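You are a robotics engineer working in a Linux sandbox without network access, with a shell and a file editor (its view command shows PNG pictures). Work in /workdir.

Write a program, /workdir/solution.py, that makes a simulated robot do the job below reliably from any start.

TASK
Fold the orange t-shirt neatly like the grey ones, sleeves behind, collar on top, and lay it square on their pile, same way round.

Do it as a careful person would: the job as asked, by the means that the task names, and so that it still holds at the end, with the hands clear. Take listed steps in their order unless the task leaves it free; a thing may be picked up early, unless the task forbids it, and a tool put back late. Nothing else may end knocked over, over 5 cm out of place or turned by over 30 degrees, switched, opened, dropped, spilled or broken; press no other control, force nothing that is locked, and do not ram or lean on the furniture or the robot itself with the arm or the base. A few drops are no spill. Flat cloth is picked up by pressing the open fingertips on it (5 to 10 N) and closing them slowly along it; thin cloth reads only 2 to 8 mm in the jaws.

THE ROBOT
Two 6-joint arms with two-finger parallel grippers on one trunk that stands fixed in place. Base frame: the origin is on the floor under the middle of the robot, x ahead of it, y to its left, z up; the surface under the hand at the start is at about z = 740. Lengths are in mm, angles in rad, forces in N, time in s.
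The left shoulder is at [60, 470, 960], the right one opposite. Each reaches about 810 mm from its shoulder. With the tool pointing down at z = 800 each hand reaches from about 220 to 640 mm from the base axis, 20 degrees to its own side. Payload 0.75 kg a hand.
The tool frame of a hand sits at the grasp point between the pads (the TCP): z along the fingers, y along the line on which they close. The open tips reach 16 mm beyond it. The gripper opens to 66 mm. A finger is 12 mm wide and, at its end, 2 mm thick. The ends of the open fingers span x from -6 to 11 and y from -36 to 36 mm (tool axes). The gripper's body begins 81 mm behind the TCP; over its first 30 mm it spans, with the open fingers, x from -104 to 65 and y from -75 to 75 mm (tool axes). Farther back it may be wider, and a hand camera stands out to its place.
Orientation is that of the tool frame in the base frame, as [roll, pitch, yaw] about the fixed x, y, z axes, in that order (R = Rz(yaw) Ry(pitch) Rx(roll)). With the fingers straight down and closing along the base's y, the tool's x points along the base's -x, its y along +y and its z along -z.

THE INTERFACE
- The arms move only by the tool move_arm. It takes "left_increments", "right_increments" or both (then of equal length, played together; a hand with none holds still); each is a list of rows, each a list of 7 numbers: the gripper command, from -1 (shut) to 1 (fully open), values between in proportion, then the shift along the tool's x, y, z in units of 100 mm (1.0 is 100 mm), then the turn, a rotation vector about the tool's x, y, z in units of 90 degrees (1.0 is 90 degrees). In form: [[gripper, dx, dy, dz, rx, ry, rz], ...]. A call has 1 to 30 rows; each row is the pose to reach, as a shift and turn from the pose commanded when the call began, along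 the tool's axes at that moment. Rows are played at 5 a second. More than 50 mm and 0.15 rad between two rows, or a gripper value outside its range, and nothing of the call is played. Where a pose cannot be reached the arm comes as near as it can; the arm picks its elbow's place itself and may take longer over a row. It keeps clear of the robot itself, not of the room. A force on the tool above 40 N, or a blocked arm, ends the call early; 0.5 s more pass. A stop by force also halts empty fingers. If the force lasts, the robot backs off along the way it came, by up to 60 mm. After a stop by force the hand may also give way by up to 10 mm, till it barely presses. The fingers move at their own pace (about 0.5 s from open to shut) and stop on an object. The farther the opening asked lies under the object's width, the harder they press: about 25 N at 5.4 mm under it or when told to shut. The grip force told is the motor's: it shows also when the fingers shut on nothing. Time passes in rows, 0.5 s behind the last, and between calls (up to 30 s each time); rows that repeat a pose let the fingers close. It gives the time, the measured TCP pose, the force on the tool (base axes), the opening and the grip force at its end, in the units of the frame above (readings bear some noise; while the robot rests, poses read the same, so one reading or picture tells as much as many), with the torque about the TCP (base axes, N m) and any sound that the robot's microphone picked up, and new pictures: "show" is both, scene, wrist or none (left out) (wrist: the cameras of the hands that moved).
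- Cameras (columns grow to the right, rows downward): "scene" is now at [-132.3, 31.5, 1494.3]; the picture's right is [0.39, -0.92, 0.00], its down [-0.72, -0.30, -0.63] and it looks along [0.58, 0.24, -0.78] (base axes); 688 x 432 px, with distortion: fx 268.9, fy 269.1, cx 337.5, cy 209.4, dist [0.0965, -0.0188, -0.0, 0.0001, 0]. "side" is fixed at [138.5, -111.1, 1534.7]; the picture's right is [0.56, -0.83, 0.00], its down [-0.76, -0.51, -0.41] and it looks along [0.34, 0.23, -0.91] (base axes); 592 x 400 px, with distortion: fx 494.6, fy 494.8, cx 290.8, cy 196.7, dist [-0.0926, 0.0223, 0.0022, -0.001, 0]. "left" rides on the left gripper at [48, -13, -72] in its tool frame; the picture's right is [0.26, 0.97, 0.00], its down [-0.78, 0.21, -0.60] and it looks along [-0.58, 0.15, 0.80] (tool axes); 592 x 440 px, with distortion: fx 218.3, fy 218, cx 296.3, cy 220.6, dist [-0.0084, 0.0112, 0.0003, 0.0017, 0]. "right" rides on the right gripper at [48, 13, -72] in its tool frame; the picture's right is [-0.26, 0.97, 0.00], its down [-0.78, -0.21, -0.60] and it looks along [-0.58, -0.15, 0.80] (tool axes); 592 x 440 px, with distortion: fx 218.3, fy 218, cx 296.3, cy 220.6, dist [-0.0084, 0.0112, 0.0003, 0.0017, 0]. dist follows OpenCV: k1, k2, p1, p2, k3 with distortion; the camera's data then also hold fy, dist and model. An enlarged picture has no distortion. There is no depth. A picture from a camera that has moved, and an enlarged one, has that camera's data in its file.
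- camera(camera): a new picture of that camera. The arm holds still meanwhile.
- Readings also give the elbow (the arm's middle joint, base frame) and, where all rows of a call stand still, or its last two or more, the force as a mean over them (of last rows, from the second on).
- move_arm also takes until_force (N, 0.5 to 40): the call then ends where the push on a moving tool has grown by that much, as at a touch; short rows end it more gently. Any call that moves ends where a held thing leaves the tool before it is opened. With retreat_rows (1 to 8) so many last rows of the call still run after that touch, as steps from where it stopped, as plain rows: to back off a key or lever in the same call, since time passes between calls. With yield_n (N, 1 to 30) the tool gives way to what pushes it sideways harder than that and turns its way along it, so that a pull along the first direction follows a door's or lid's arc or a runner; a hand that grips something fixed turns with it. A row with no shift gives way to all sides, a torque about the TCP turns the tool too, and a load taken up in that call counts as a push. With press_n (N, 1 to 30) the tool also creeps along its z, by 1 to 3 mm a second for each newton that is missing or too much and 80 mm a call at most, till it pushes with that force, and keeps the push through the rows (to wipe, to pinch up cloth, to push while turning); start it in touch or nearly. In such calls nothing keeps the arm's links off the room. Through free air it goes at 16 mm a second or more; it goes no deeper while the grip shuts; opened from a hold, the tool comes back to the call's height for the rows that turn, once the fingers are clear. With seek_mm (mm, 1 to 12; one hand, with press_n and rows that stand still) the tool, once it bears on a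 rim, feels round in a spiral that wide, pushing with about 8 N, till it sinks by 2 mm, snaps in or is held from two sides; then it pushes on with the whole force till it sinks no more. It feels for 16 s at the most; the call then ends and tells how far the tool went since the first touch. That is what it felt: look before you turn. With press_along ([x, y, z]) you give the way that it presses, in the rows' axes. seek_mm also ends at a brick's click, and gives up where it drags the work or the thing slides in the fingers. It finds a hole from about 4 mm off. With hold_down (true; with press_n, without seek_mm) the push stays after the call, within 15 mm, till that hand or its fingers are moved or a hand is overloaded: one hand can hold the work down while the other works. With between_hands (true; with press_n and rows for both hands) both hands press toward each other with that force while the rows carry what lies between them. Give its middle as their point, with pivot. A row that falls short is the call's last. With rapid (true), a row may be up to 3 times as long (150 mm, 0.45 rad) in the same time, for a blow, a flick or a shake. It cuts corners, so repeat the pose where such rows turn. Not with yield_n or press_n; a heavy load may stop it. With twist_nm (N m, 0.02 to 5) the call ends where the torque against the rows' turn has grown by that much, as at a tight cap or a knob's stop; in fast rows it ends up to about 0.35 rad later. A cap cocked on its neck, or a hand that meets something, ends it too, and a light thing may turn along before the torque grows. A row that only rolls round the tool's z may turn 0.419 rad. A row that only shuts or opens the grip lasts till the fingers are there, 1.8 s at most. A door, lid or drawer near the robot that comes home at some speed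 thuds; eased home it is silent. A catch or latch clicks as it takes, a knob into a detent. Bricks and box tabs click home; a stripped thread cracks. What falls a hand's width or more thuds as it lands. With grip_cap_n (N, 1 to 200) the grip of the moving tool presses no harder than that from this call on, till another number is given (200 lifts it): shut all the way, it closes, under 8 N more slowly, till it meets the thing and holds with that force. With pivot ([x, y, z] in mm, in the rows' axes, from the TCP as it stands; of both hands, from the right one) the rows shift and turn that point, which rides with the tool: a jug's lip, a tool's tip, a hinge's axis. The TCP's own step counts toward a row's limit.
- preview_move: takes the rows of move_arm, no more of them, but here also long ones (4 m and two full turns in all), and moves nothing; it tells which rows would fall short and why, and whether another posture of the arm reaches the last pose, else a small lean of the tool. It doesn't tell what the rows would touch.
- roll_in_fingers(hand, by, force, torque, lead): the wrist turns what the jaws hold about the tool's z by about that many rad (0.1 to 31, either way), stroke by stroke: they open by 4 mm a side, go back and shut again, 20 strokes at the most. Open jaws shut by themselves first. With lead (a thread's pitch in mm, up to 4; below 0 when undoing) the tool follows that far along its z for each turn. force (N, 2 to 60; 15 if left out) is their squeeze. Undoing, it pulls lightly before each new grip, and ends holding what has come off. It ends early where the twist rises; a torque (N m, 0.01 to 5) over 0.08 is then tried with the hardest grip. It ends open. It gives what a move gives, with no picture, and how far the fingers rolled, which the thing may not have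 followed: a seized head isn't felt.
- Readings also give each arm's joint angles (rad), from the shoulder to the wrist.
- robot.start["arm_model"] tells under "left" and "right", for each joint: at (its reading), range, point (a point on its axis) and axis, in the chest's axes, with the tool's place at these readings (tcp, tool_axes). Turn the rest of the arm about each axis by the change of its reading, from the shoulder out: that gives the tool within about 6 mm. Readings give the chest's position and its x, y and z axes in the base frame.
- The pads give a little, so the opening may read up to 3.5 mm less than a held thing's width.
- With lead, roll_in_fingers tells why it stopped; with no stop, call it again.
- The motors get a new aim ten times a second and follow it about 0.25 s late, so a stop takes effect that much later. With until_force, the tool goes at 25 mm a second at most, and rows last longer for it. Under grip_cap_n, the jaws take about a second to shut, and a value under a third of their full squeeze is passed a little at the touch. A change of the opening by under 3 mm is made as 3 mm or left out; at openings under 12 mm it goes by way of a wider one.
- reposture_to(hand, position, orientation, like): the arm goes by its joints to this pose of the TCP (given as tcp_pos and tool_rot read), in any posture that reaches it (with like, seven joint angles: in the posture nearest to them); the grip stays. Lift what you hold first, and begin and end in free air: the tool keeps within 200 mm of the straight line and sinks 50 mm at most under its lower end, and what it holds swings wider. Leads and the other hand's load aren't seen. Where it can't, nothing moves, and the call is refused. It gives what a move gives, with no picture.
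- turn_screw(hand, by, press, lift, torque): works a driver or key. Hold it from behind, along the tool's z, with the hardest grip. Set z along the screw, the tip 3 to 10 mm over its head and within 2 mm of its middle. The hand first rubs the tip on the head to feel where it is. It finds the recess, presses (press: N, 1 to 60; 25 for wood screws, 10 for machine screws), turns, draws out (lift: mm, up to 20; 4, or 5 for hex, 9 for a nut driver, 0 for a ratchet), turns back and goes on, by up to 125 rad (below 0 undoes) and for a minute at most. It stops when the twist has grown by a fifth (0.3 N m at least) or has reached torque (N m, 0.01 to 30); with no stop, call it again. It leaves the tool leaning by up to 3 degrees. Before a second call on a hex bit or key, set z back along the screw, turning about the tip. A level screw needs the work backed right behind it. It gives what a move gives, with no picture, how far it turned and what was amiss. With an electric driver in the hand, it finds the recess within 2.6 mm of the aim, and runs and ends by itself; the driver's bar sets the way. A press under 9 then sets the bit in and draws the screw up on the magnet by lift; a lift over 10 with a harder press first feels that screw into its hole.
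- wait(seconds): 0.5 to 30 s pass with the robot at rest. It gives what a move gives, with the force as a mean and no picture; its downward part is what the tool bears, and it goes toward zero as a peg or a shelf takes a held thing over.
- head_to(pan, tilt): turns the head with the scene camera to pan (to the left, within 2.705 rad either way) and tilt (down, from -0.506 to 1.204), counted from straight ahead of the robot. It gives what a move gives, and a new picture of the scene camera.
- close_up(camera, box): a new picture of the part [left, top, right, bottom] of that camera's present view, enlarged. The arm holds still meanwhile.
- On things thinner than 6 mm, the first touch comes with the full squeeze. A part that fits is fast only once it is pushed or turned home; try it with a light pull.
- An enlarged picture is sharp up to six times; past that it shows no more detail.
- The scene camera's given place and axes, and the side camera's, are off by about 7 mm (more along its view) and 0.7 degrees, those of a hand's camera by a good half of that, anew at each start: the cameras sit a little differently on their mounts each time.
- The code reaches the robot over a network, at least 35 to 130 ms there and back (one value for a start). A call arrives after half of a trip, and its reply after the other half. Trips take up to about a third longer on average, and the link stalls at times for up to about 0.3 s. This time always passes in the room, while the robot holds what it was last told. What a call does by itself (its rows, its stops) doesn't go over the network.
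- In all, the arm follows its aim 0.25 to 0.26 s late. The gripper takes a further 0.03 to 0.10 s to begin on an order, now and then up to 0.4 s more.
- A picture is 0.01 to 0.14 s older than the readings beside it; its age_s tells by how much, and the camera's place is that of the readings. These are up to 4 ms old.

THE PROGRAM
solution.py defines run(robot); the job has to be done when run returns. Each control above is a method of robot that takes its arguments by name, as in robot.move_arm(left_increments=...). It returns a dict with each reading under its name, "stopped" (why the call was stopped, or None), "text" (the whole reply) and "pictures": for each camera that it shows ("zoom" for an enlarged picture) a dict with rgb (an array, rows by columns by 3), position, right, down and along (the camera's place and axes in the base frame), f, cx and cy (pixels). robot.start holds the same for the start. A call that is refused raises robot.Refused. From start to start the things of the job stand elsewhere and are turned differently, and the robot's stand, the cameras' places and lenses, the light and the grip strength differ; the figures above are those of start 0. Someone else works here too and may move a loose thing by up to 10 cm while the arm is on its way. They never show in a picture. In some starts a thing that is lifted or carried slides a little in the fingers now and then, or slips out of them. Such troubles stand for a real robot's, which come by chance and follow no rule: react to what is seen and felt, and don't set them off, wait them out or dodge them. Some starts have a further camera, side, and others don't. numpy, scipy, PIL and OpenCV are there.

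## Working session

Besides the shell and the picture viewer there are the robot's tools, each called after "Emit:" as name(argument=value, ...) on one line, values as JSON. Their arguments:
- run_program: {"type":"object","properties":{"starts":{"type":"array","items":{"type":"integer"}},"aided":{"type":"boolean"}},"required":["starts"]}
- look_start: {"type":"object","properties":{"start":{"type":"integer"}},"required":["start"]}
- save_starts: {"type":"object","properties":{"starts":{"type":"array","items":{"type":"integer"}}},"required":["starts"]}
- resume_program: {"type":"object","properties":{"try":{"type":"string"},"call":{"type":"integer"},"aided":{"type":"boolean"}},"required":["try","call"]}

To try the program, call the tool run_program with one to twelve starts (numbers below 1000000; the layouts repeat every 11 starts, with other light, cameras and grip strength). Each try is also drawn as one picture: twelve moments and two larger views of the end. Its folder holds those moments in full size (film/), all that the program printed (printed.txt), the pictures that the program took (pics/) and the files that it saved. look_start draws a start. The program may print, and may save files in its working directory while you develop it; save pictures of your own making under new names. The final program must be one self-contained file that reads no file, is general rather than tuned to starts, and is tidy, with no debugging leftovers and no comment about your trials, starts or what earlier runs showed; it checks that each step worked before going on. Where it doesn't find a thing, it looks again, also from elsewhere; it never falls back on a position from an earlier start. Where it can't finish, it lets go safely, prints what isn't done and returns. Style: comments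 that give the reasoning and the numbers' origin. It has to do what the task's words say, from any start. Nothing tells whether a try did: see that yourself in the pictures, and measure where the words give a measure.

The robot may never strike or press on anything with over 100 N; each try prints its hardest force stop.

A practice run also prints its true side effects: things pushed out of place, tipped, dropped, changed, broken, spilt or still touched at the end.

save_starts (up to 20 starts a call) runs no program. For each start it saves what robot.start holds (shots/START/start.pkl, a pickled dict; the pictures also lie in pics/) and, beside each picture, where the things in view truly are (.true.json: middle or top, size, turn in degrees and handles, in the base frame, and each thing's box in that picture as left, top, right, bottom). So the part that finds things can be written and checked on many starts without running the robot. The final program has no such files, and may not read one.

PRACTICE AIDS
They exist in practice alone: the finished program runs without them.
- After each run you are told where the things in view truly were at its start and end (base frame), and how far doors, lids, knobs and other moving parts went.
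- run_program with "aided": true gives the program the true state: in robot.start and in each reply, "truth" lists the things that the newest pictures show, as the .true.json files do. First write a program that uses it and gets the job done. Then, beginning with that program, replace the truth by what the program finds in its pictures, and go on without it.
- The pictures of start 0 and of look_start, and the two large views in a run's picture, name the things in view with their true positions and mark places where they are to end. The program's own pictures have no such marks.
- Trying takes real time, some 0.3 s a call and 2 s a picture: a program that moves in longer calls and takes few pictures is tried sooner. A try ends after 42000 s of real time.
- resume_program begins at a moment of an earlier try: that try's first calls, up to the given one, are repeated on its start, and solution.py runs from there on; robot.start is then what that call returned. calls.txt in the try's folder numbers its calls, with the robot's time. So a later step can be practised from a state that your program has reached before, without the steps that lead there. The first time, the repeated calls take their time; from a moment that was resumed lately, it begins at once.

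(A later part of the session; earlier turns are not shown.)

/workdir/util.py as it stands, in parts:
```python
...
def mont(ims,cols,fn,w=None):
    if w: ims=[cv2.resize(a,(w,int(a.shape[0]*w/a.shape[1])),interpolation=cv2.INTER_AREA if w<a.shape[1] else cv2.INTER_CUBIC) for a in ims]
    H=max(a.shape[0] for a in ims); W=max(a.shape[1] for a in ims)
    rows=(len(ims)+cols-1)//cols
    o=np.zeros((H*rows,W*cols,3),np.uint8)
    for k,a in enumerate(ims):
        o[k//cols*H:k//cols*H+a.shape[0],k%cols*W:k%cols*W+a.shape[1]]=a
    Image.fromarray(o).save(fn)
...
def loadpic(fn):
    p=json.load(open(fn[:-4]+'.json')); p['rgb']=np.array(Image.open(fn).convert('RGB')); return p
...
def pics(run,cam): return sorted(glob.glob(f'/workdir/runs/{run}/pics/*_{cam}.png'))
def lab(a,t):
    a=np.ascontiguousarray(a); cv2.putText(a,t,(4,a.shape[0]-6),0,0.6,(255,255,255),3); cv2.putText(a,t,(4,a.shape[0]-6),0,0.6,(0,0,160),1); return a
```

View /workdir/fin_a.png

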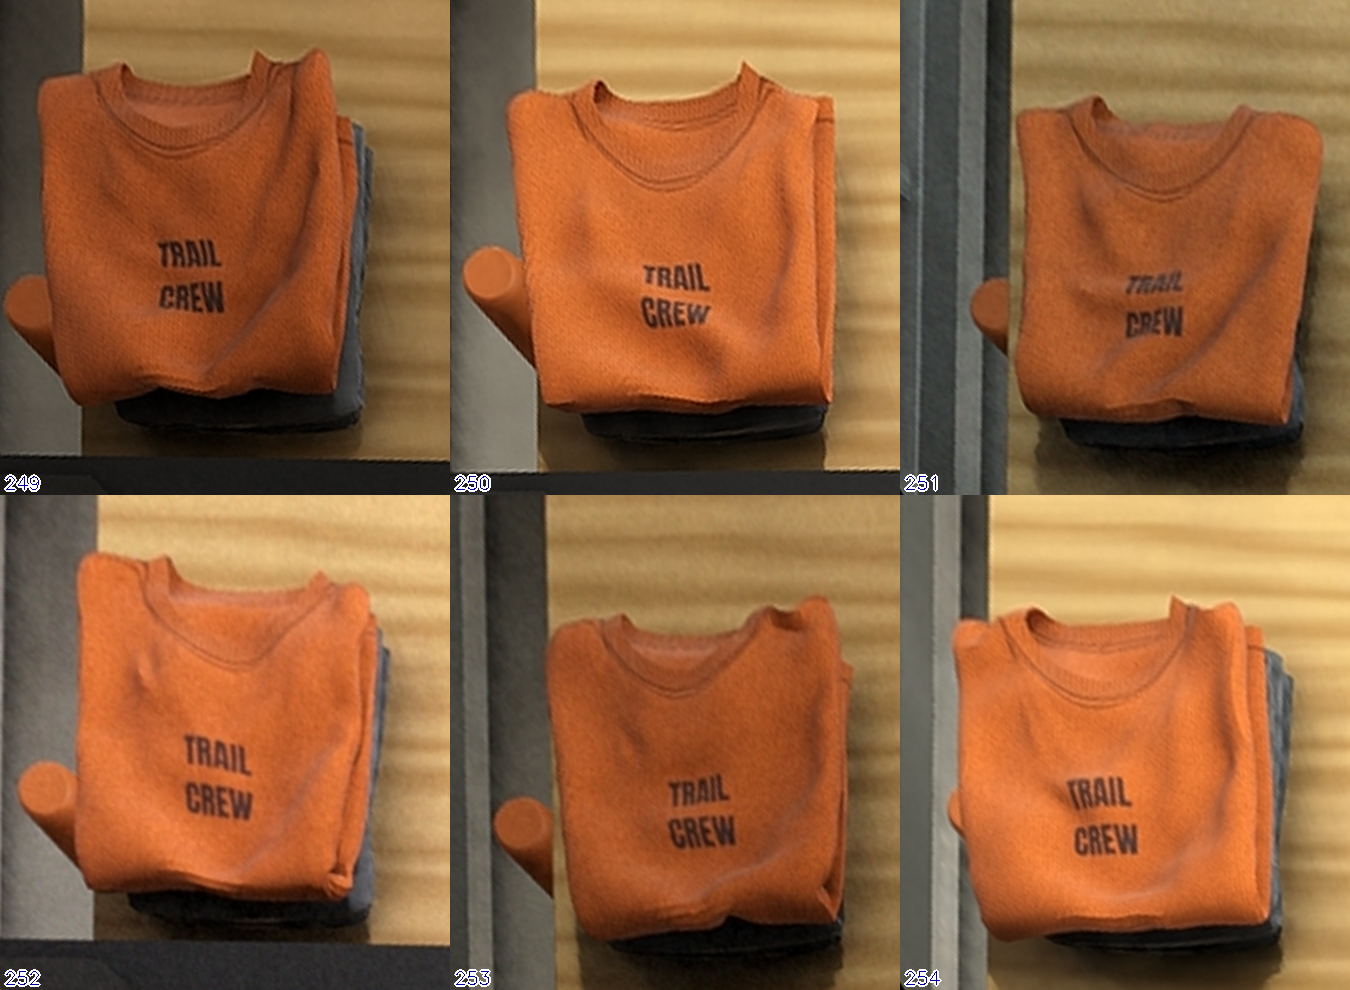

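View /workdir/fin_b.png

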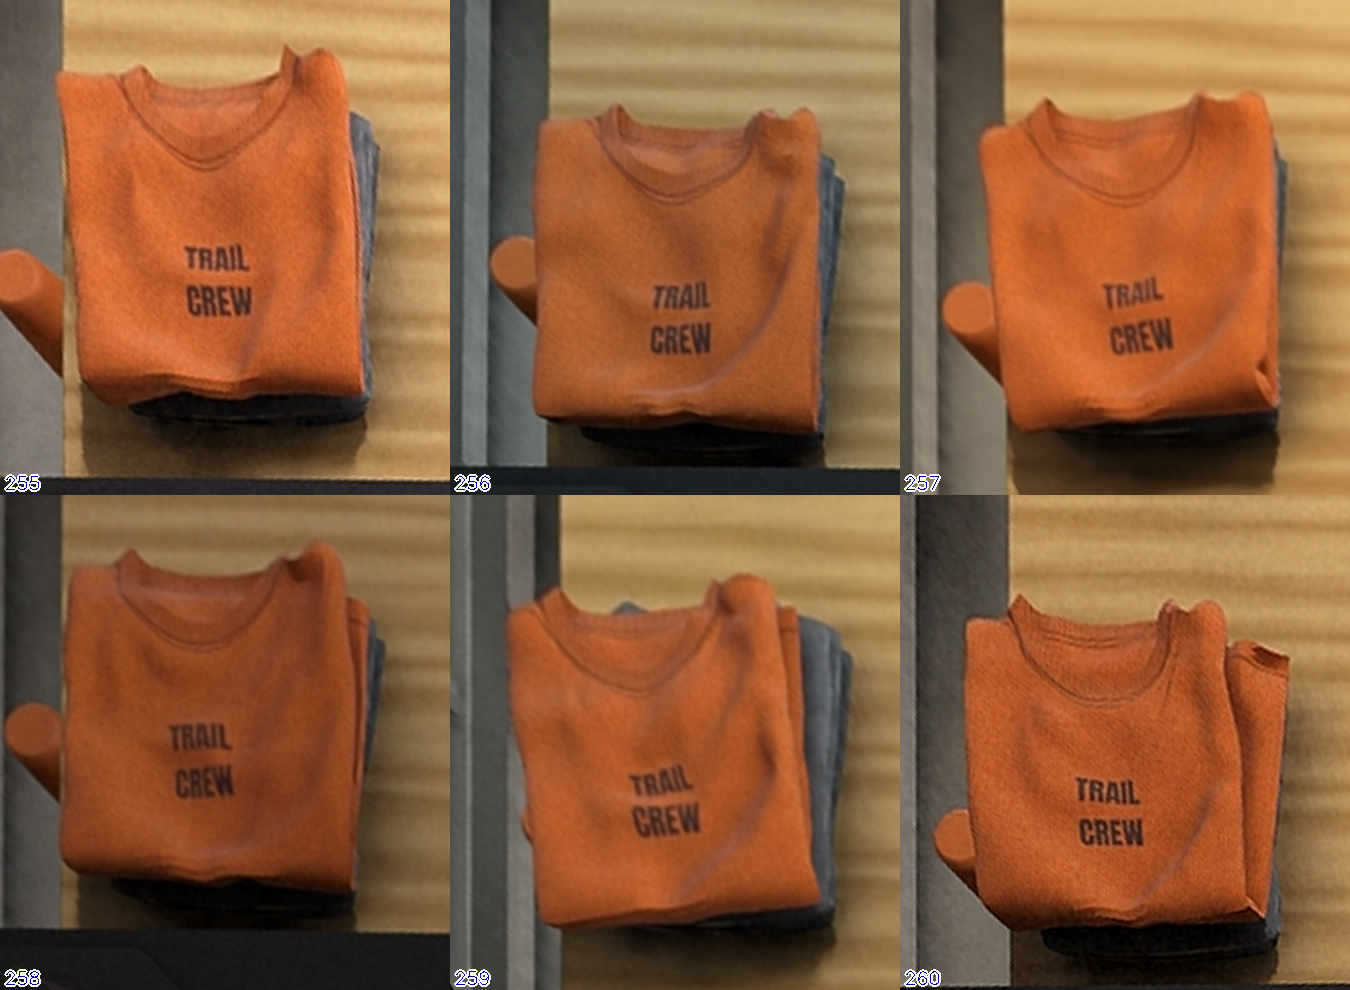

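View /workdir/runs/047_start260/film.png

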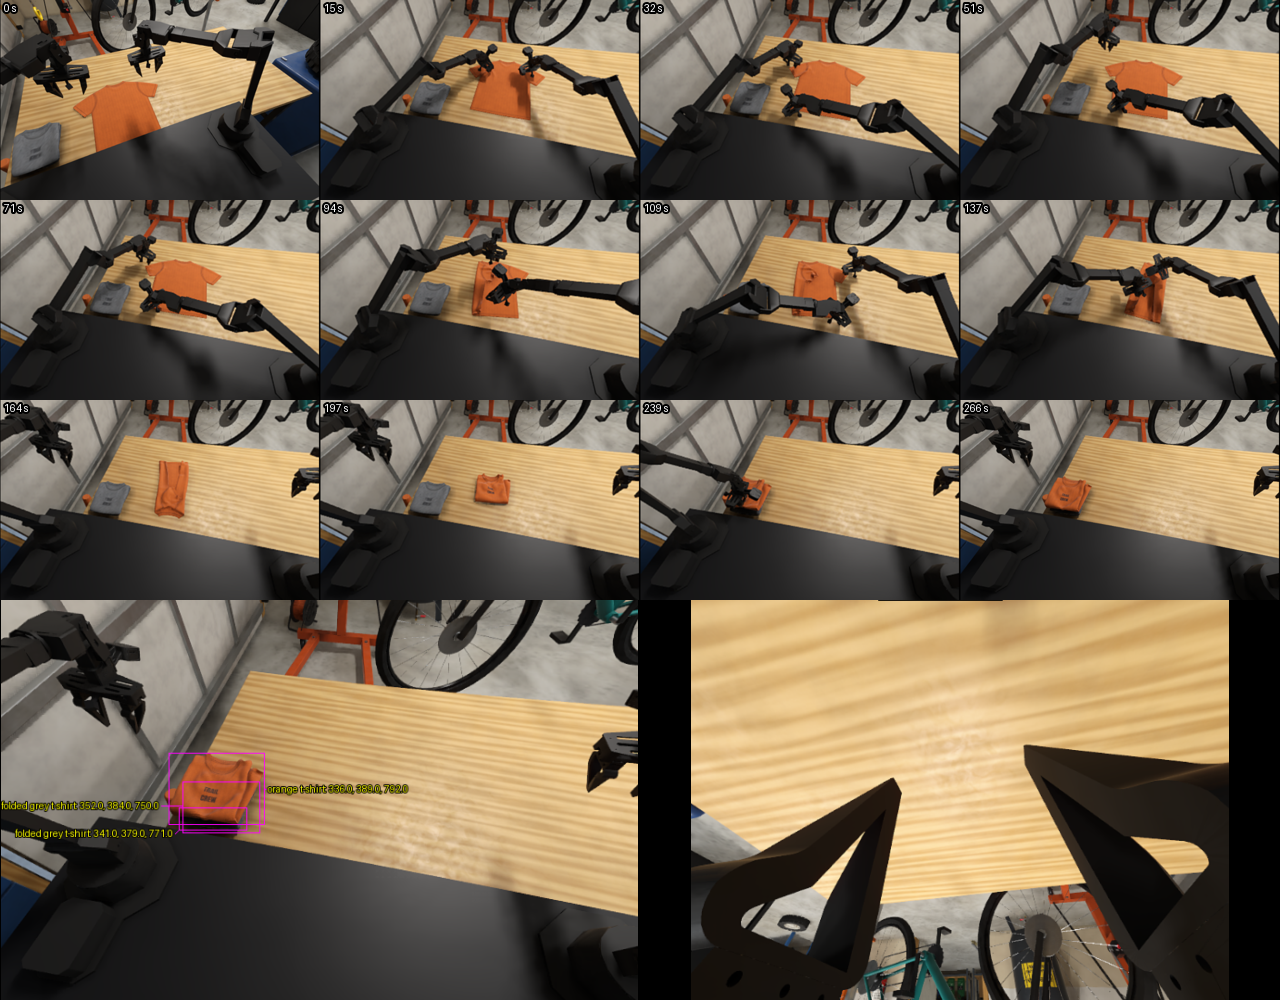

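View /workdir/runs/047_start259/film.png

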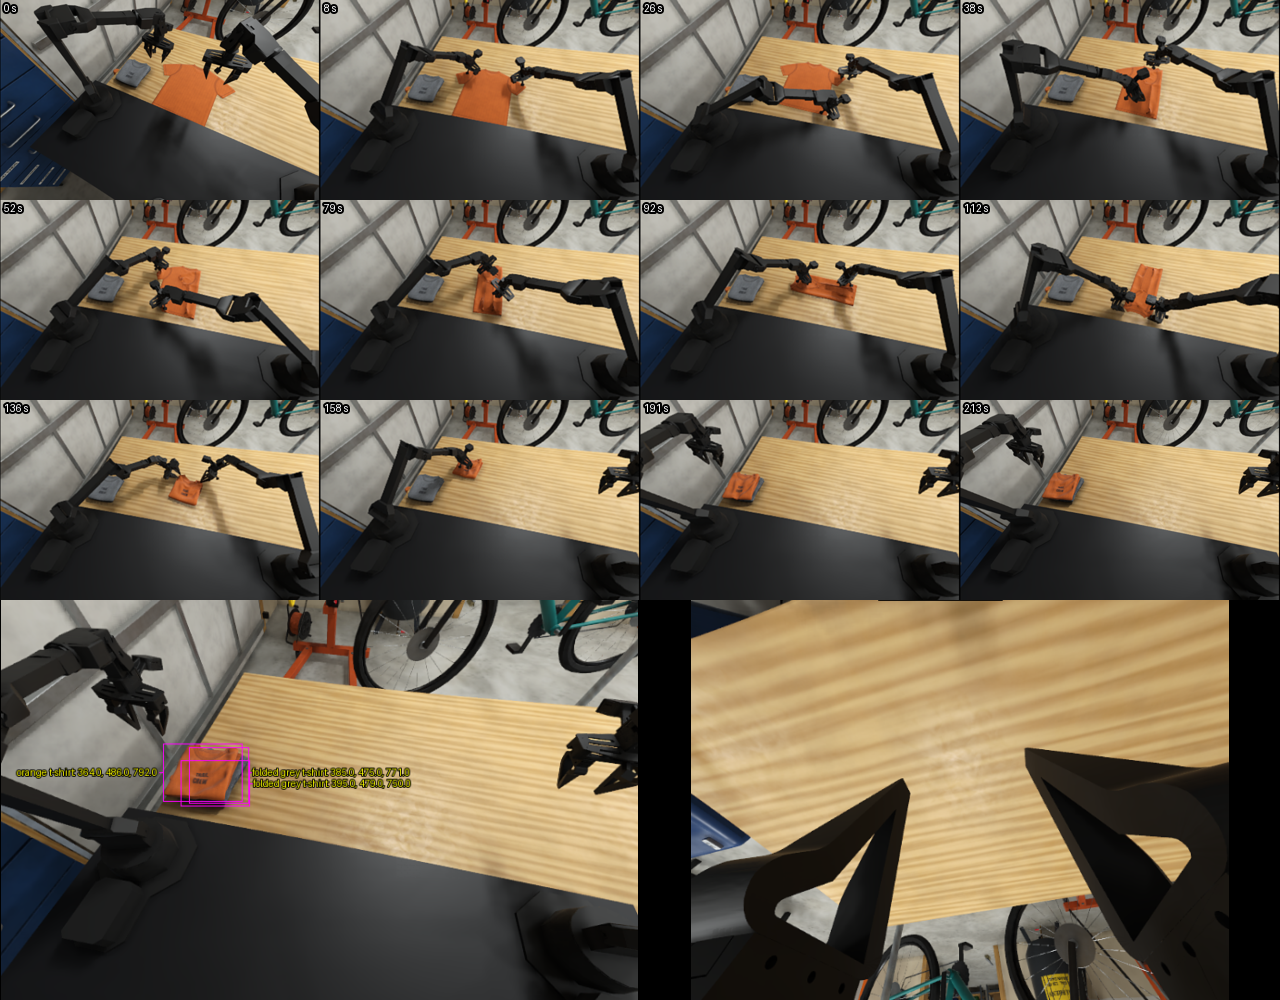

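```bash
cd /workdir && cut -c1-150 runs/047_start260/calls.txt | sed -n 1,100p; ls runs/047_start260/pics | grep png | tr '\n' ' '
```

```text
1 1.4 s head_to
2 4.0 s move_arm
3 4.1 s close_up
4 4.5 s close_up
5 8.2 s move_arm
6 8.3 s close_up
7 10.0 s move_arm
8 11.2 s move_arm
9 12.3 s move_arm
10 15.3 s move_arm
11 16.7 s move_arm
12 20.2 s move_arm
13 20.2 s close_up
14 20.5 s close_up
15 24.8 s move_arm
16 24.9 s close_up
17 25.2 s camera
18 25.3 s camera
19 26.9 s move_arm
20 28.4 s move_arm
21 29.8 s move_arm
22 31.0 s move_arm
23 32.3 s move_arm
24 32.4 s camera
25 32.5 s camera
26 35.5 s move_arm
27 36.2 s move_arm
28 39.2 s move_arm
29 41.0 s move_arm
30 41.1 s camera
31 42.7 s move_arm
32 44.2 s move_arm
33 44.3 s camera
34 47.3 s move_arm
35 48.1 s move_arm
36 51.0 s move_arm
37 52.8 s move_arm
38 52.9 s camera
39 54.5 s move_arm
40 56.0 s move_arm
41 57.2 s move_arm
42 57.3 s camera
43 61.1 s move_arm
44 62.3 s move_arm
45 63.7 s move_arm
46 66.7 s move_arm
47 66.8 s close_up
48 70.9 s move_arm
49 71.0 s close_up
50 71.2 s camera
51 71.2 s camera
52 72.8 s move_arm
53 74.4 s move_arm
54 75.6 s move_arm
55 76.8 s move_arm
56 77.9 s move_arm
57 78.0 s camera
58 78.1 s camera
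59 81.1 s move_arm
60 82.9 s move_arm
61 85.9 s move_arm
62 93.9 s move_arm
63 97.2 s move_arm
64 97.3 s close_up
65 97.6 s close_up
66 102.2 s move_arm
67 102.3 s close_up
68 102.5 s camera
69 102.6 s camera
70 104.2 s move_arm
71 105.8 s move_arm
72 107.0 s move_arm
73 107.0 s camera
74 107.1 s camera
75 108.7 s move_arm
76 110.3 s move_arm
77 111.5 s move_arm
78 111.5 s camera
79 114.5 s move_arm
80 117.3 s move_arm
81 120.3 s move_arm
82 128.2 s move_arm
83 131.6 s move_arm
84 131.7 s close_up
85 131.9 s close_up
86 136.7 s move_arm
87 136.8 s close_up
88 138.6 s move_arm
89 139.8 s move_arm
90 140.9 s move_arm
91 143.5 s move_arm
92 144.7 s move_arm
93 145.8 s move_arm
94 147.9 s move_arm
95 149.1 s move_arm
96 151.1 s move_arm
97 153.5 s move_arm
98 156.1 s move_arm
99 158.6 s move_arm
100 160.1 s move_arm
000_left.png 000_right.png 000_scene.png 000_side.png 001_scene.png 003_zoom.png 004_zoom.png 007_zoom.png 015_zoom.png 016_zoom.png 019_zoom.png 020_left.png 021_right.png 029_left.png 030_right.png 036_left.png 040_left.png 046_left.png 051_left.png 057_zoom.png 060_zoom.png 061_left.png 062_right.png 069_left.png 070_right.png 078_zoom.png 079_zoom.png 082_zoom.png 083_left.png 084_right.png 088_left.png 089_right.png 094_left.png 102_zoom.png 103_zoom.png 106_zoom.png 124_zoom.png 125_zoom.png 127_zoom.png 128_left.png 129_right.png 135_left.png 136_right.png 139_zoom.png 145_zoom.png 146_zoom.png 148_zoom.png 158_zoom.png 161_zoom.png 163_zoom.png 164_left.png 168_left.png 175_zoom.png 187_zoom.png 
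```

```bash
cd /workdir && cat > v.py <<'E'
from util import *
ims=[]
for run,names in (('047_start260',['020_left','029_left','036_left','040_left','046_left','051_left','061_left','069_left']),):
    for n in names:
        ims.append(lab(loadpic(f'runs/{run}/pics/{n}.png')['rgb'],run[-3:]+' '+n))
for f in pics('047_start249','left')[1:5]:
    ims.append(lab(loadpic(f)['rgb'],'249 '+f[-12:-4]))
mont(ims,4,'v.png',w=440)
E
python3 v.py; cut -c1-150 runs/047_start249/calls.txt | sed -n 12,60p | tr '\n' ';'; grep -n "DBG" master.py | cut -c1-200
```

```text
12 20.0 s move_arm;13 20.1 s close_up;14 20.4 s close_up;15 24.7 s move_arm;16 24.8 s close_up;17 25.2 s camera;18 25.3 s camera;19 26.9 s move_arm;20 28.6 s move_arm;21 29.8 s move_arm;22 29.9 s camera;23 30.0 s camera;24 33.0 s move_arm;25 35.0 s move_arm;26 38.0 s move_arm;27 41.5 s move_arm;28 44.7 s move_arm;29 44.8 s close_up;30 45.0 s close_up;31 49.5 s move_arm;32 49.6 s close_up;33 49.8 s camera;34 49.9 s camera;35 51.5 s move_arm;36 53.1 s move_arm;37 54.3 s move_arm;38 54.4 s camera;39 54.5 s camera;40 56.1 s move_arm;41 57.8 s move_arm;42 57.9 s camera;43 60.9 s move_arm;44 61.7 s move_arm;45 64.5 s move_arm;46 66.3 s move_arm;47 66.4 s camera;48 68.0 s move_arm;49 69.2 s move_arm;50 70.4 s move_arm;51 70.5 s camera;52 72.2 s move_arm;53 73.8 s move_arm;54 73.9 s camera;55 76.9 s move_arm;56 79.4 s move_arm;57 82.4 s move_arm;58 86.0 s move_arm;59 89.4 s move_arm;60 89.5 s close_up;26:np.set_printoptions(precision=1, suppress=True, linewidth=200)  #DBG
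27:_log = open('log.txt', 'w')  #DBG
28:def note(*a):  #DBG
29:    _log.write(' '.join(str(x) for x in a) + '\n'); _log.flush()  #DBG
87:    def __repr__(s): return f'F({s.origin[0]:.0f},{s.origin[1]:.0f},{s.heading:.1f})'  #DBG
138:Box.__repr__ = lambda b: f'{b.frame} {b.length:.0f}x{b.width:.0f}'  #DBG
293:        note('ZOOM')  #DBG
294:        for t in reply.get('truth', []): note('TRUTH', t['name'][:11], {k: v for k, v in t.items() if k in ('centre', 'corners', 'top_z', 'yaw', 'neck', 'own_corners')})  #DBG
304:        note('aside', self.aside)  #DBG
326:        note('colours', table, shirt, self.orange)  #DBG
370:        note('   changed', cv2.morphologyEx(changed.astype(np.uint8), cv2.MORPH_OPEN, square(5)).sum())  #DBG
391:        note('   astray', left[3].round(1) if len(left) > 20 else None, len(left))  #DBG
422:        note('   offset', hand, -steps[a], -steps[b], round(0.5 + 0.5 * score[a, b] / usable.sum(), 3), usable.sum())  #DBG
499:        L = self.last; import sys; tag = next(f for f in (sys._getframe(k).f_code.co_name for k in range(2, 7)) if f not in ('move', 'carry', 'play', '<genexpr>'))  #DBG
500:        for h in rows: p, R = self.measured(h); note(f"{tag:10s} t={L['t']:.1f} {h[0]} p={p} e={p-rows[h][-1].point} tilt={np.degrees(np.arccos(min(1,-R.apply([0,0,1])[2]))):.0f} F={np.array(L.get
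504:        if any(short.values()) or self.last['stopped']: note('CUT', L['stopped'], [l for l in L['text'].split('\n') if not l.startswith(('left_', 'right_', 'chest', 'head', 't:')) and 'joints allo
628:            note('   miss', hand, flat(spot.point + offsets[hand] - tips))  #DBG
688:            note('MISSED', empty)  #DBG
737:                note('INTERRUPTED', aim, reason)  #DBG
745:    def debug(self, name, cams=()):  #DBG
746:        self.eyes.picture(); note(name)  #DBG
747:        for c in cams:  #DBG
748:            try: self.eyes.robot.camera(camera=c)  #DBG
749:            except self.eyes.robot.Refused: pass  #DBG
766:            note('shirt', frame, scale, share)  #DBG
780:        note('shirt', self.shirt, 1, self.first)  #DBG
812:        note('across', np.ptp(box.frame.local(outline)[:, 1]))  #DBG
818:        note('shirt', self.shirt, share, 'out', (self.shirt.local(outline)[:, 1] * side).max())  #DBG
886:        note('strip', self.strip)  #DBG
939:        note('packet', self.packet)  #DBG
963:        note('axis', strip, round(np.ptp(shoulders)), round(np.ptp(skirt)))  #DBG
1011:            note('lifted', strip); note('   hem', round(hem), len(end), 'sides', [(int((sides * s > 0).sum()), np.round(np.median(off[sides * s > 0])) if (sides * s > 0).any() else 0) for s in (-
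1024:        self.debug('pulled')  #DBG
1041:        note('shifted', self.packet, 'pile', self.pile, round(u), round(v))  #DBG
1074:        note('placed', self.packet, self.pile.local(self.packet.frame.origin), self.packet.frame.heading - self.pile.heading)  #DBG
1103:        note('   pinched at', u + self.packet.length / 2, v)  #DBG
1157:        note('final', Box(frame, length, width), self.pile.local(frame.origin), frame.heading - self.pile.heading)  #DBG
1175:VARS = {}  #DBG
1176:RES = {}  #DBG
1178:    _v = VARS.get(robot.start['pictures'].get('scene', {}).get('f'), RES.get('v', {})); globals().update(_v); note(_v)  #DBG
1180:    if robot.start['t'] > 20:  #DBG
1181:        eyes = job.eyes; eyes.orange = RES['orange']; eyes.aside = np.array(RES['aside']); x, y, h, scale = RES['shirt']  #DBG
1182:        eyes.along = (np.array(eyes.whole['position']) - Frame((x, y), h)(225 * scale, 0)) * (1 / scale - 1)  #DBG
1183:        job.arms.aim = dict(PARKED); exec(RES['from']); return  #DBG
1188:        note('GIVEUP', reason)  #DBG
1194:    job.debug('end', ['side'])  #DBG
```

View /workdir/v.png

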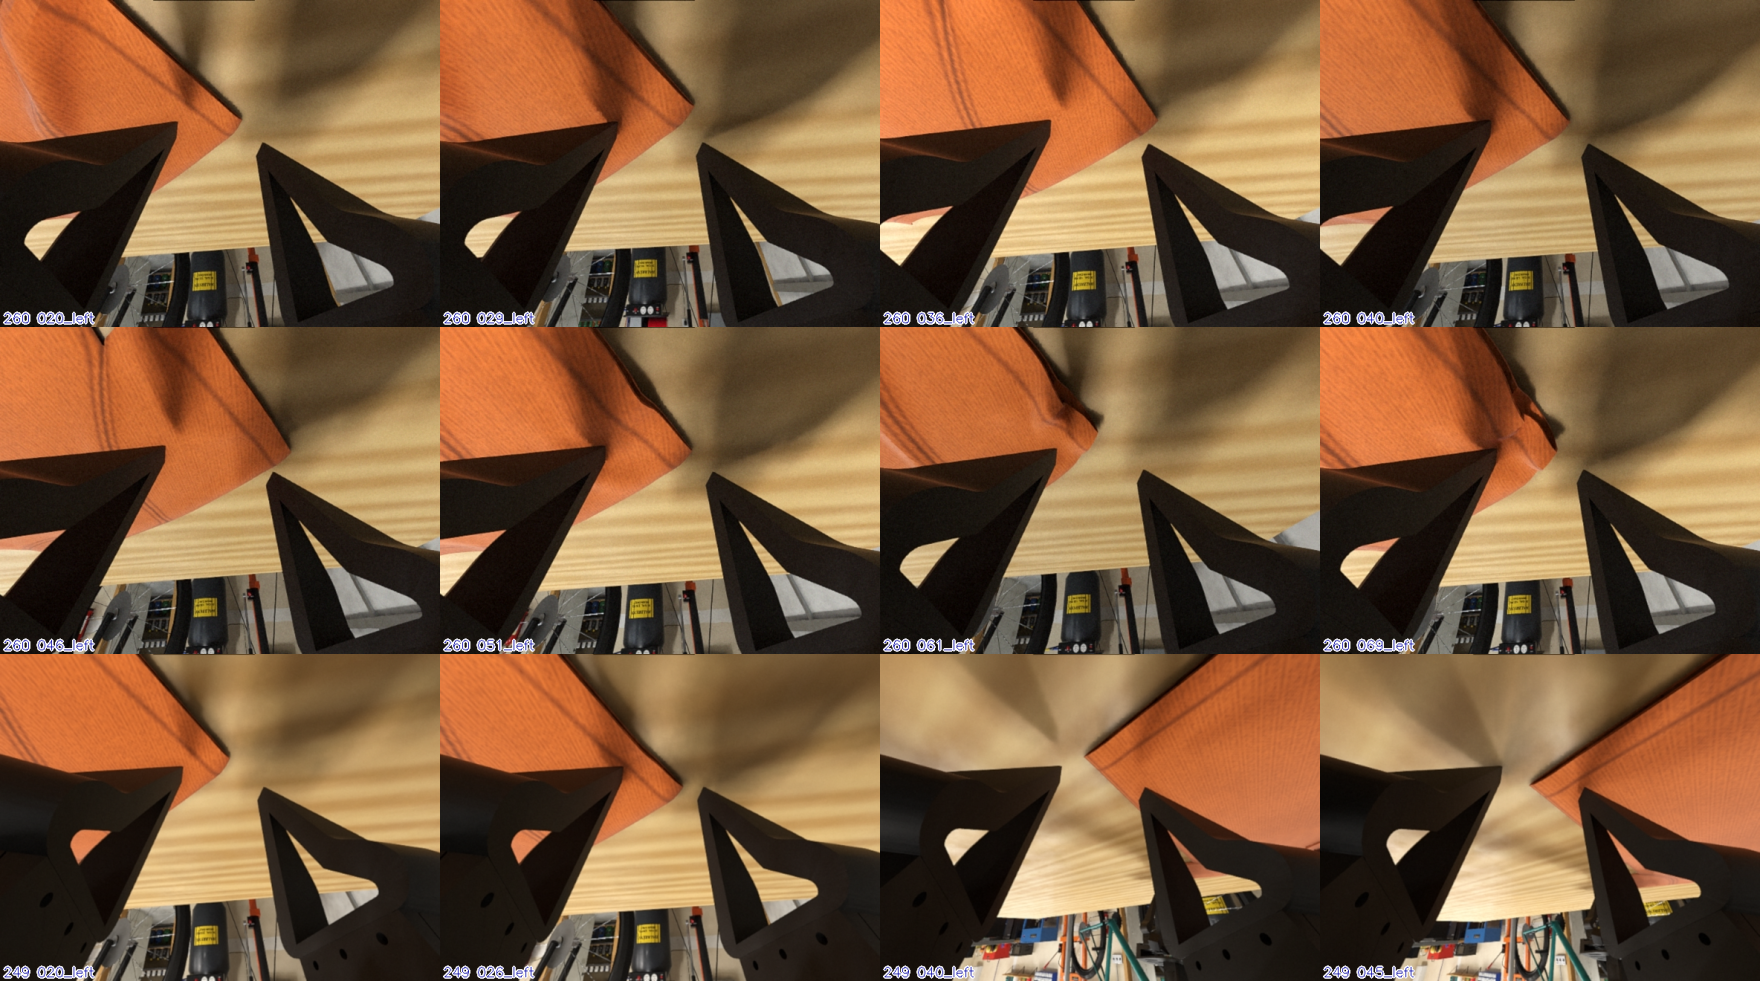

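```bash
cd /workdir && for f in runs/0[2-4]*/log.txt; do n=$(grep -c MISSED $f); if [ $n -gt 0 ]; then echo $f $n $(grep MISSED $f | tr '\n' ' '); fi; done; ls runs | wc -l; sed -n 495,503p master.py | cut -c1-400
```

```text
runs/045_start227/log.txt 1 MISSED ['left']
runs/045_start228/log.txt 3 MISSED ['right'] MISSED ['right'] MISSED ['right']
215
                [float(np.clip(2 * pose.opening / WIDE_OPEN - 1, -1, 1)),
                 *(back.apply(pose.point - pose.turn.apply(TIP) - tcp) / 100).tolist(),
                 *((back * pose.turn).as_rotvec() / (np.pi / 2)).tolist()] for pose in poses]
        self.last = self.robot.move_arm(**increments)
        L = self.last; import sys; tag = next(f for f in (sys._getframe(k).f_code.co_name for k in range(2, 7)) if f not in ('move', 'carry', 'play', '<genexpr>'))  #DBG
        for h in rows: p, R = self.measured(h); note(f"{tag:10s} t={L['t']:.1f} {h[0]} p={p} e={p-rows[h][-1].point} tilt={np.degrees(np.arccos(min(1,-R.apply([0,0,1])[2]))):.0f} F={np.array(L.get(h+'_mean force') or L[h+'_wrist_force'])} w={L[h+'_width']} ff={L[h+'_finger_force']}")  #DBG
        # A row that falls short ends the call; the path then goes on from where that arm got to.
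        short = {hand: re.search(hand + r' hand out of reach.*?row (\d+)', self.last['text'])
                 for hand in rows}
```

```bash
cd /workdir && sed -n 1,75p runs/046_start238/log.txt | grep -v TRUTH | cut -c1-190; sed -n 1170,1196p master.py | cut -c1-220
```

```text
{}
park       t=3.9 l p=[326.6 538.5 997.6] e=[-3.4 -1.5 -2.4] tilt=1 F=[-4.6 -1.3 -2.4] w=66.1 ff=0.2
park       t=3.9 r p=[ 330.3 -438.2  998.2] e=[ 0.3  1.8 -1.8] tilt=1 F=[5.5 0.4 1.4] w=66.1 ff=0.1
ZOOM
colours 0.1957737 0.50590414 0.36944675
shirt F(199,-11,-1.0) 1.004230278961273 0.7942492012779553
aside [0. 0. 0.]
ZOOM
shirt F(200,-11,-1.0) 1 1
hover      t=8.2 l p=[560.4 110.7 764.4] e=[-3.4  0.   0.6] tilt=33 F=[-5.2  4.   2.2] w=51.1 ff=0.0
hover      t=8.2 r p=[ 557.7 -144.6  765.9] e=[-1.8  0.6  3.2] tilt=26 F=[-2.7 -1.6  1.4] w=50.4 ff=0.1
ZOOM
   changed 0
press      t=10.6 l p=[568.4 104.1 754.5] e=[ 2.5 -6.7 13.1] tilt=35 F=[-5.9  4.  10.6] w=47.6 ff=0.1
press      t=10.6 r p=[ 559.9 -143.4  744.5] e=[-0.8  2.2  5.7] tilt=26 F=[-5.4 -3.3  5. ] w=50.4 ff=0.1
trim       t=12.6 l p=[569.4 105.2 754.8] e=[ 3.5 -5.6 10.1] tilt=35 F=[-1.4  0.7  7.5] w=50.4 ff=0.0
slide      t=15.4 l p=[659.4  97.8 755.6] e=[ -1.  -11.3  11. ] tilt=35 F=[-9.8  5.8  7.1] w=49.7 ff=0.5
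slide      t=15.4 r p=[ 654.3 -138.9  744.9] e=[-0.8  8.3  6.1] tilt=27 F=[-12.3  -6.    5.4] w=49.7 ff=0.0
rise       t=16.8 l p=[625.  127.3 830.7] e=[ -1.1  -2.4 -14. ] tilt=33 F=[ 9.3 -6.5 -1.8] w=49.3 ff=0.1
rise       t=16.8 r p=[ 617.3 -163.5  825.4] e=[ -2.6   2.8 -13.4] tilt=25 F=[ 9.5  6.  -1.3] w=49.7 ff=0.0
park       t=19.9 l p=[331.4 537.3 994.2] e=[ 1.4 -2.7 -5.8] tilt=1 F=[4.6 0.  0.3] w=63.3 ff=0.0
park       t=19.9 r p=[ 332.4 -438.2  997.8] e=[ 2.4  1.8 -2.2] tilt=1 F=[4.5 0.7 0.9] w=65.1 ff=0.0
aside [0. 0. 0.]
ZOOM
shirt F(296,-12,-1.2) 1 1
aside [0. 0. 0.]
ZOOM
across 508.13675938872916
shirt F(294,-13,-0.3) 0.9935553168635876 out 250.32901096386692
hover      t=24.7 l p=[633.2 224.8 764.5] e=[ 0.4 -3.8  3.6] tilt=13 F=[ 3.6 -1.2  1.5] w=51.4 ff=0.0
hover      t=24.7 r p=[308.7 142.2 763.6] e=[ 1.6 -1.7  0.9] tilt=26 F=[-3.2 -9.2  1.9] w=52.1 ff=0.0
ZOOM
   changed 0
   offset left -12 -10 0.995 10996
   offset right -13 -23 0.998 11247
touch      t=26.7 l p=[622.2 217.2 764.4] e=[ 1.7 -3.7  5.6] tilt=13 F=[ 2.4 -1.5  1.9] w=51.4 ff=0.2
touch      t=26.7 r p=[296.5 123.9 769.3] e=[3.3 2.  7.1] tilt=26 F=[0.6 1.2 1.7] w=52.1 ff=0.0
press      t=28.3 l p=[624.1 216.  748. ] e=[ 3.6 -4.9 11.2] tilt=14 F=[-1.6  1.2  8.4] w=51.4 ff=0.0
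press      t=28.3 r p=[296.1 123.3 745.7] e=[3.  1.4 5.5] tilt=26 F=[ 0.1 -0.6  2.3] w=52.1 ff=0.1
trim       t=29.4 r p=[296.6 123.5 742.9] e=[3.4 1.6 6.7] tilt=26 F=[0.  0.4 2.6] w=52.1 ff=0.0
trim       t=30.6 r p=[296.8 124.  742.1] e=[3.7 2.2 9.8] tilt=27 F=[-2.5 -5.4  7.2] w=52.1 ff=0.2
   offset left -13 -10 0.984 9292
   miss left [-4.4  2.5  0. ]
   offset right -7 -24 0.989 8813
   miss right [ 3.3 -4.2  0. ]
pinch      t=33.7 l p=[606.6 196.4 752.2] e=[ -4.7   1.9 -18.5] tilt=11 F=[ 4.7 -2.4 -3.9] w=2.4 ff=5.0
pinch      t=33.7 r p=[313.9 100.4 751.9] e=[ -1.   -3.  -14.3] tilt=25 F=[ 3.7  9.3 -4.2] w=3.1 ff=4.2
fold_side  t=35.6 l p=[584.2 302.5 745.1] e=[ -2.7  -3.  -13.9] tilt=1 F=[11.3 -4.1 -4.3] w=2.4 ff=5.3
fold_side  t=35.6 r p=[297.5 186.7 759.1] e=[ 0.6 -0.7  0.1] tilt=33 F=[ -5.3 -11.8   1.9] w=3.1 ff=3.6
fold_side  t=38.6 l p=[610.7  68.2 758.7] e=[-1.3  1.1  0.7] tilt=31 F=[-8.9  6.1  3.1] w=2.4 ff=4.2
fold_side  t=38.6 r p=[309.6  85.1 772.5] e=[1.5 3.6 7.5] tilt=46 F=[0.1 0.5 2.2] w=3.1 ff=3.8
release    t=41.6 r p=[301.7  20.7 899.3] e=[ 0.7  1.9 -6.2] tilt=45 F=[ 2.4  6.  -2.6] w=22.0 ff=0.1
release    t=41.6 l p=[566.8  40.8 894.6] e=[  1.3  -1.  -13.7] tilt=31 F=[10.  -8.3 -0.4] w=22.4 ff=0.1
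park       t=44.9 l p=[332.1 538.9 995. ] e=[ 2.1 -1.1 -5. ] tilt=1 F=[5.2 2.  0.3] w=66.1 ff=0.0
park       t=44.9 r p=[ 325.2 -437.4  997.3] e=[-4.8  2.6 -2.7] tilt=1 F=[-2.9 -0.7 -2.5] w=66.1 ff=0.1
aside [-10. -17.   0.]
ZOOM
                or sticks_out > OVERHANG_TOLERANCE):
            raise GiveUp(f'the folded shirt is on the pile, but not neatly: {measure}')
        print(f'Done. The folded shirt lies on the pile: {measure}.')


VARS = {}  #DBG
RES = {}  #DBG
def run(robot):
    _v = VARS.get(robot.start['pictures'].get('scene', {}).get('f'), RES.get('v', {})); globals().update(_v); note(_v)  #DBG
    job = Job(robot)
    if robot.start['t'] > 20:  #DBG
        eyes = job.eyes; eyes.orange = RES['orange']; eyes.aside = np.array(RES['aside']); x, y, h, scale = RES['shirt']  #DBG
        eyes.along = (np.array(eyes.whole['position']) - Frame((x, y), h)(225 * scale, 0)) * (1 / scale - 1)  #DBG
        job.arms.aim = dict(PARKED); exec(RES['from']); return  #DBG
    try:
        job.do()
    except (GiveUp, Interrupted, robot.Refused) as reason:
        print(f'Not done: {reason}.')
        note('GIVEUP', reason)  #DBG
        try:
            job.arms.let_go()
            job.arms.park()
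        except (Interrupted, robot.Refused) as trouble:
            print(f'The hands could not be taken clear: {trouble}.')
    job.debug('end', ['side'])  #DBG
```

```bash
cd /workdir && grep -v TRUTH runs/045_start228/log.txt | grep -B9 -A3 MISSED | cut -c1-150 | head -70; echo ======; grep -v TRUTH runs/045_start227/log.txt | grep -B12 -A14 MISSED | cut -c1-150; for f in runs/*/log.txt; do n=$(grep -c MISSED $f); if [ $n -gt 0 ]; then echo -n "$f $n; "; fi; done
```

```text
press      t=61.0 l p=[ 316.6 -119.6  744. ] e=[ 4.1 -0.6  5.6] tilt=23 F=[-1.6  5.7  4.9] w=50.0 ff=0.0
press      t=61.0 r p=[ 664.3 -165.8  748.8] e=[ 1.6  5.3 10.2] tilt=26 F=[-11.1  -5.3   9.2] w=51.0 ff=0.1
trim       t=62.2 l p=[ 316.9 -120.1  743.8] e=[ 4.3 -1.1  7.7] tilt=23 F=[-2.8  7.3  7. ] w=50.2 ff=0.3
   offset left -1 6 0.994 10758
   miss left [-0.   1.7  0. ]
   offset right 5 3 0.975 11261
   miss right [-2.6 -2.7  0. ]
pinch      t=66.0 l p=[331.4 -94.7 753.6] e=[ -0.3   3.3 -16.5] tilt=22 F=[ 3.2 -8.6 -4.6] w=3.5 ff=5.1
pinch      t=66.0 r p=[ 644.6 -147.8  752.3] e=[ -5.5  -1.7 -20.3] tilt=23 F=[ 2.5  2.1 -3.8] w=0.0 ff=19.4
MISSED ['right']
pinch      t=66.8 r p=[ 647.7 -146.1  754.1] e=[-2.4  0.1 -4.6] tilt=24 F=[-0.8 -0.7 -0.3] w=0.0 ff=19.2
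release    t=69.6 r p=[ 632.  -176.8  894.9] e=[ -0.6   0.5 -18.2] tilt=23 F=[ 8.7  3.6 -1.7] w=30.0 ff=0.1
hover      t=71.4 r p=[ 655.1 -164.4  764.9] e=[-0.4  4.4  2.3] tilt=25 F=[-2.1 -1.5  2.3] w=55.5 ff=0.1
   offset right 3 -9 0.966 12840
touch      t=73.1 r p=[ 659.7 -176.8  766.8] e=[1.  3.7 5.6] tilt=25 F=[2.2 0.7 1.9] w=55.5 ff=0.0
press      t=74.7 r p=[ 660.6 -176.1  748.9] e=[1.9 4.4 9.7] tilt=26 F=[-8.2 -3.6  8.2] w=55.5 ff=0.1
   offset right 3 -10 0.957 11183
   miss right [-2.1 -2.7  0. ]
pinch      t=77.8 r p=[ 641.7 -154.8  753.8] e=[ -3.1  -2.  -19.4] tilt=23 F=[12.5  7.  -3.7] w=0.0 ff=18.4
MISSED ['right']
pinch      t=78.6 r p=[ 644.7 -153.2  755.4] e=[-0.2 -0.4 -3.8] tilt=24 F=[ 5.4  2.4 -0.2] w=0.0 ff=18.7
release    t=81.2 r p=[ 627.  -182.6  896.9] e=[ -0.3   1.3 -16.7] tilt=23 F=[ 7.7  3.3 -1.5] w=29.5 ff=0.1
hover      t=83.0 r p=[ 654.4 -165.1  765.7] e=[0.2 1.1 3.1] tilt=25 F=[-4.  -2.4  2.3] w=62.2 ff=0.0
   offset right 6 -17 0.959 12838
touch      t=84.7 r p=[ 661.6 -180.3  766.7] e=[1.6 3.5 6. ] tilt=25 F=[1.1 0.  1.8] w=62.2 ff=0.0
press      t=86.3 r p=[ 662.3 -179.5  749.3] e=[ 2.3  4.3 10.6] tilt=26 F=[-6.2 -2.8  7.6] w=62.2 ff=0.0
   offset right 5 -18 0.951 11173
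   miss right [-3.1 -4.6  0. ]
pinch      t=89.4 r p=[ 641.7 -154.7  755.4] e=[ -3.1  -1.3 -17.3] tilt=24 F=[12.7  6.8 -3.3] w=0.0 ff=16.1
MISSED ['right']
pinch      t=90.2 r p=[ 643.7 -153.4  756.3] e=[-1.   0.  -2.4] tilt=24 F=[-0.9 -1.2  0.9] w=0.0 ff=15.9
release    t=93.2 r p=[ 626.5 -184.1  895.1] e=[ -0.8   0.4 -18. ] tilt=23 F=[ 6.4  2.9 -2.7] w=30.0 ff=0.0
INTERRUPTED fold a side in the cloth does not come up in the fingers
======
touch      t=26.3 l p=[647.8 216.7 762.3] e=[ 2.8 -1.2  6.3] tilt=14 F=[ 3.7 -1.4  1.6] w=49.0 ff=0.1
touch      t=26.3 r p=[311.  120.3 764.6] e=[1.9 2.1 5.1] tilt=25 F=[0.2 1.8 1.9] w=51.0 ff=0.0
press      t=27.9 l p=[651.1 214.9 748. ] e=[ 6.1 -3.  14.1] tilt=15 F=[ 1.3 -0.6 10. ] w=48.8 ff=0.1
press      t=27.9 r p=[310.7 119.3 742.1] e=[1.6 1.2 4.6] tilt=25 F=[-3.3 -8.   5.1] w=51.0 ff=0.5
trim       t=29.1 r p=[311.1 119.9 742. ] e=[2.  1.7 6.5] tilt=25 F=[-3.3 -8.6  6.4] w=51.0 ff=0.1
trim       t=30.2 l p=[651.1 214.9 748. ] e=[ 6.1 -3.  11.7] tilt=15 F=[ 5.1 -1.9 10.3] w=48.8 ff=0.0
   offset left 15 -14 0.989 8630
   miss left [-6.2  1.   0. ]
   offset right 5 -24 0.994 9029
   miss right [ 0.1 -1.2  0. ]
pinch      t=33.3 l p=[633.6 193.4 755.2] e=[ -2.6   2.1 -15. ] tilt=13 F=[11.3 -6.3 -2.7] w=0.5 ff=0.1
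pinch      t=33.3 r p=[330.5  99.  755.5] e=[ -0.7  -1.1 -13.9] tilt=24 F=[ 5.  10.  -4.9] w=2.8 ff=6.9
MISSED ['left']
pinch      t=34.2 l p=[636.  191.9 754.2] e=[-0.1  0.6 -2.1] tilt=14 F=[ 8.1 -4.1 -0.1] w=0.5 ff=0.0
release    t=37.0 l p=[625.2 217.9 898.1] e=[ -1.2   2.1 -17. ] tilt=13 F=[ 1.  -0.1 -3.9] w=30.5 ff=0.0
hover      t=38.7 l p=[630.5 224.7 766.7] e=[ 1.6 -2.4  6. ] tilt=12 F=[ 2.4 -0.2  1.8] w=55.5 ff=0.1
   offset left 13 -2 0.977 11736
touch      t=40.4 l p=[642.6 225.  761.9] e=[ 1.6 -1.5  4.7] tilt=12 F=[0.1 0.4 1.5] w=55.5 ff=0.0
press      t=41.9 l p=[644.8 223.8 747.6] e=[ 3.8 -2.6 12.5] tilt=13 F=[-7.7  3.2  9.3] w=55.5 ff=0.0
   offset left 14 -3 0.973 9072
   miss left [-1.9  0.2  0. ]
pinch      t=45.0 l p=[629.  198.9 753.2] e=[ -2.2   1.8 -16. ] tilt=11 F=[13.2 -7.8 -4.2] w=1.8 ff=33.2
fold_side  t=46.9 r p=[296.6 180.4 758.2] e=[ 4.  -1.1 -0.8] tilt=30 F=[ -4.3 -12.    1.7] w=2.8 ff=6.5
fold_side  t=46.9 l p=[587.8 300.7 747. ] e=[ -1.9  -1.5 -12. ] tilt=1 F=[ 7.8 -3.2 -4.2] w=1.8 ff=33.0
fold_side  t=50.0 r p=[304.   83.7 769.2] e=[0.9 2.7 4.2] tilt=45 F=[0.3 1.5 0.9] w=2.8 ff=6.4
fold_side  t=50.0 l p=[612.4  78.7 758.1] e=[-1.1  2.4  0.1] tilt=30 F=[-8.6  6.6  3.4] w=1.8 ff=32.8
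release    t=53.4 r p=[296.7  20.2 897.6] e=[ 0.7  1.8 -7.9] tilt=45 F=[ 3.6  5.1 -2.6] w=21.8 ff=0.0
runs/007_start0/log.txt 2; runs/007_start1/log.txt 5; runs/007_start10/log.txt 1; runs/007_start21/log.txt 1; runs/007_start32/log.txt 1; runs/007_start4/log.txt 3; runs/007_start43/log.txt 1; runs/007_start65/log.txt 4; runs/007_start76/log.txt 1; runs/008_start0/log.txt 3; runs/008_start1/log.txt 3; runs/008_start10/log.txt 5; runs/008_start2/log.txt 3; runs/008_start4/log.txt 3; runs/008_start43/log.txt 3; runs/008_start76/log.txt 4; runs/008_start9/log.txt 3; runs/009_start9/log.txt 1; runs/011_start111/log.txt 2; runs/011_start113/log.txt 1; runs/011_start118/log.txt 3; runs/011_start119/log.txt 1; runs/014_start128/log.txt 1; runs/014_start129/log.txt 2; runs/016_start138/log.txt 1; runs/016_start139/log.txt 1; runs/017_start150/log.txt 2; runs/019_start161/log.txt 1; runs/045_start227/log.txt 1; runs/045_start228/log.txt 3; 
```

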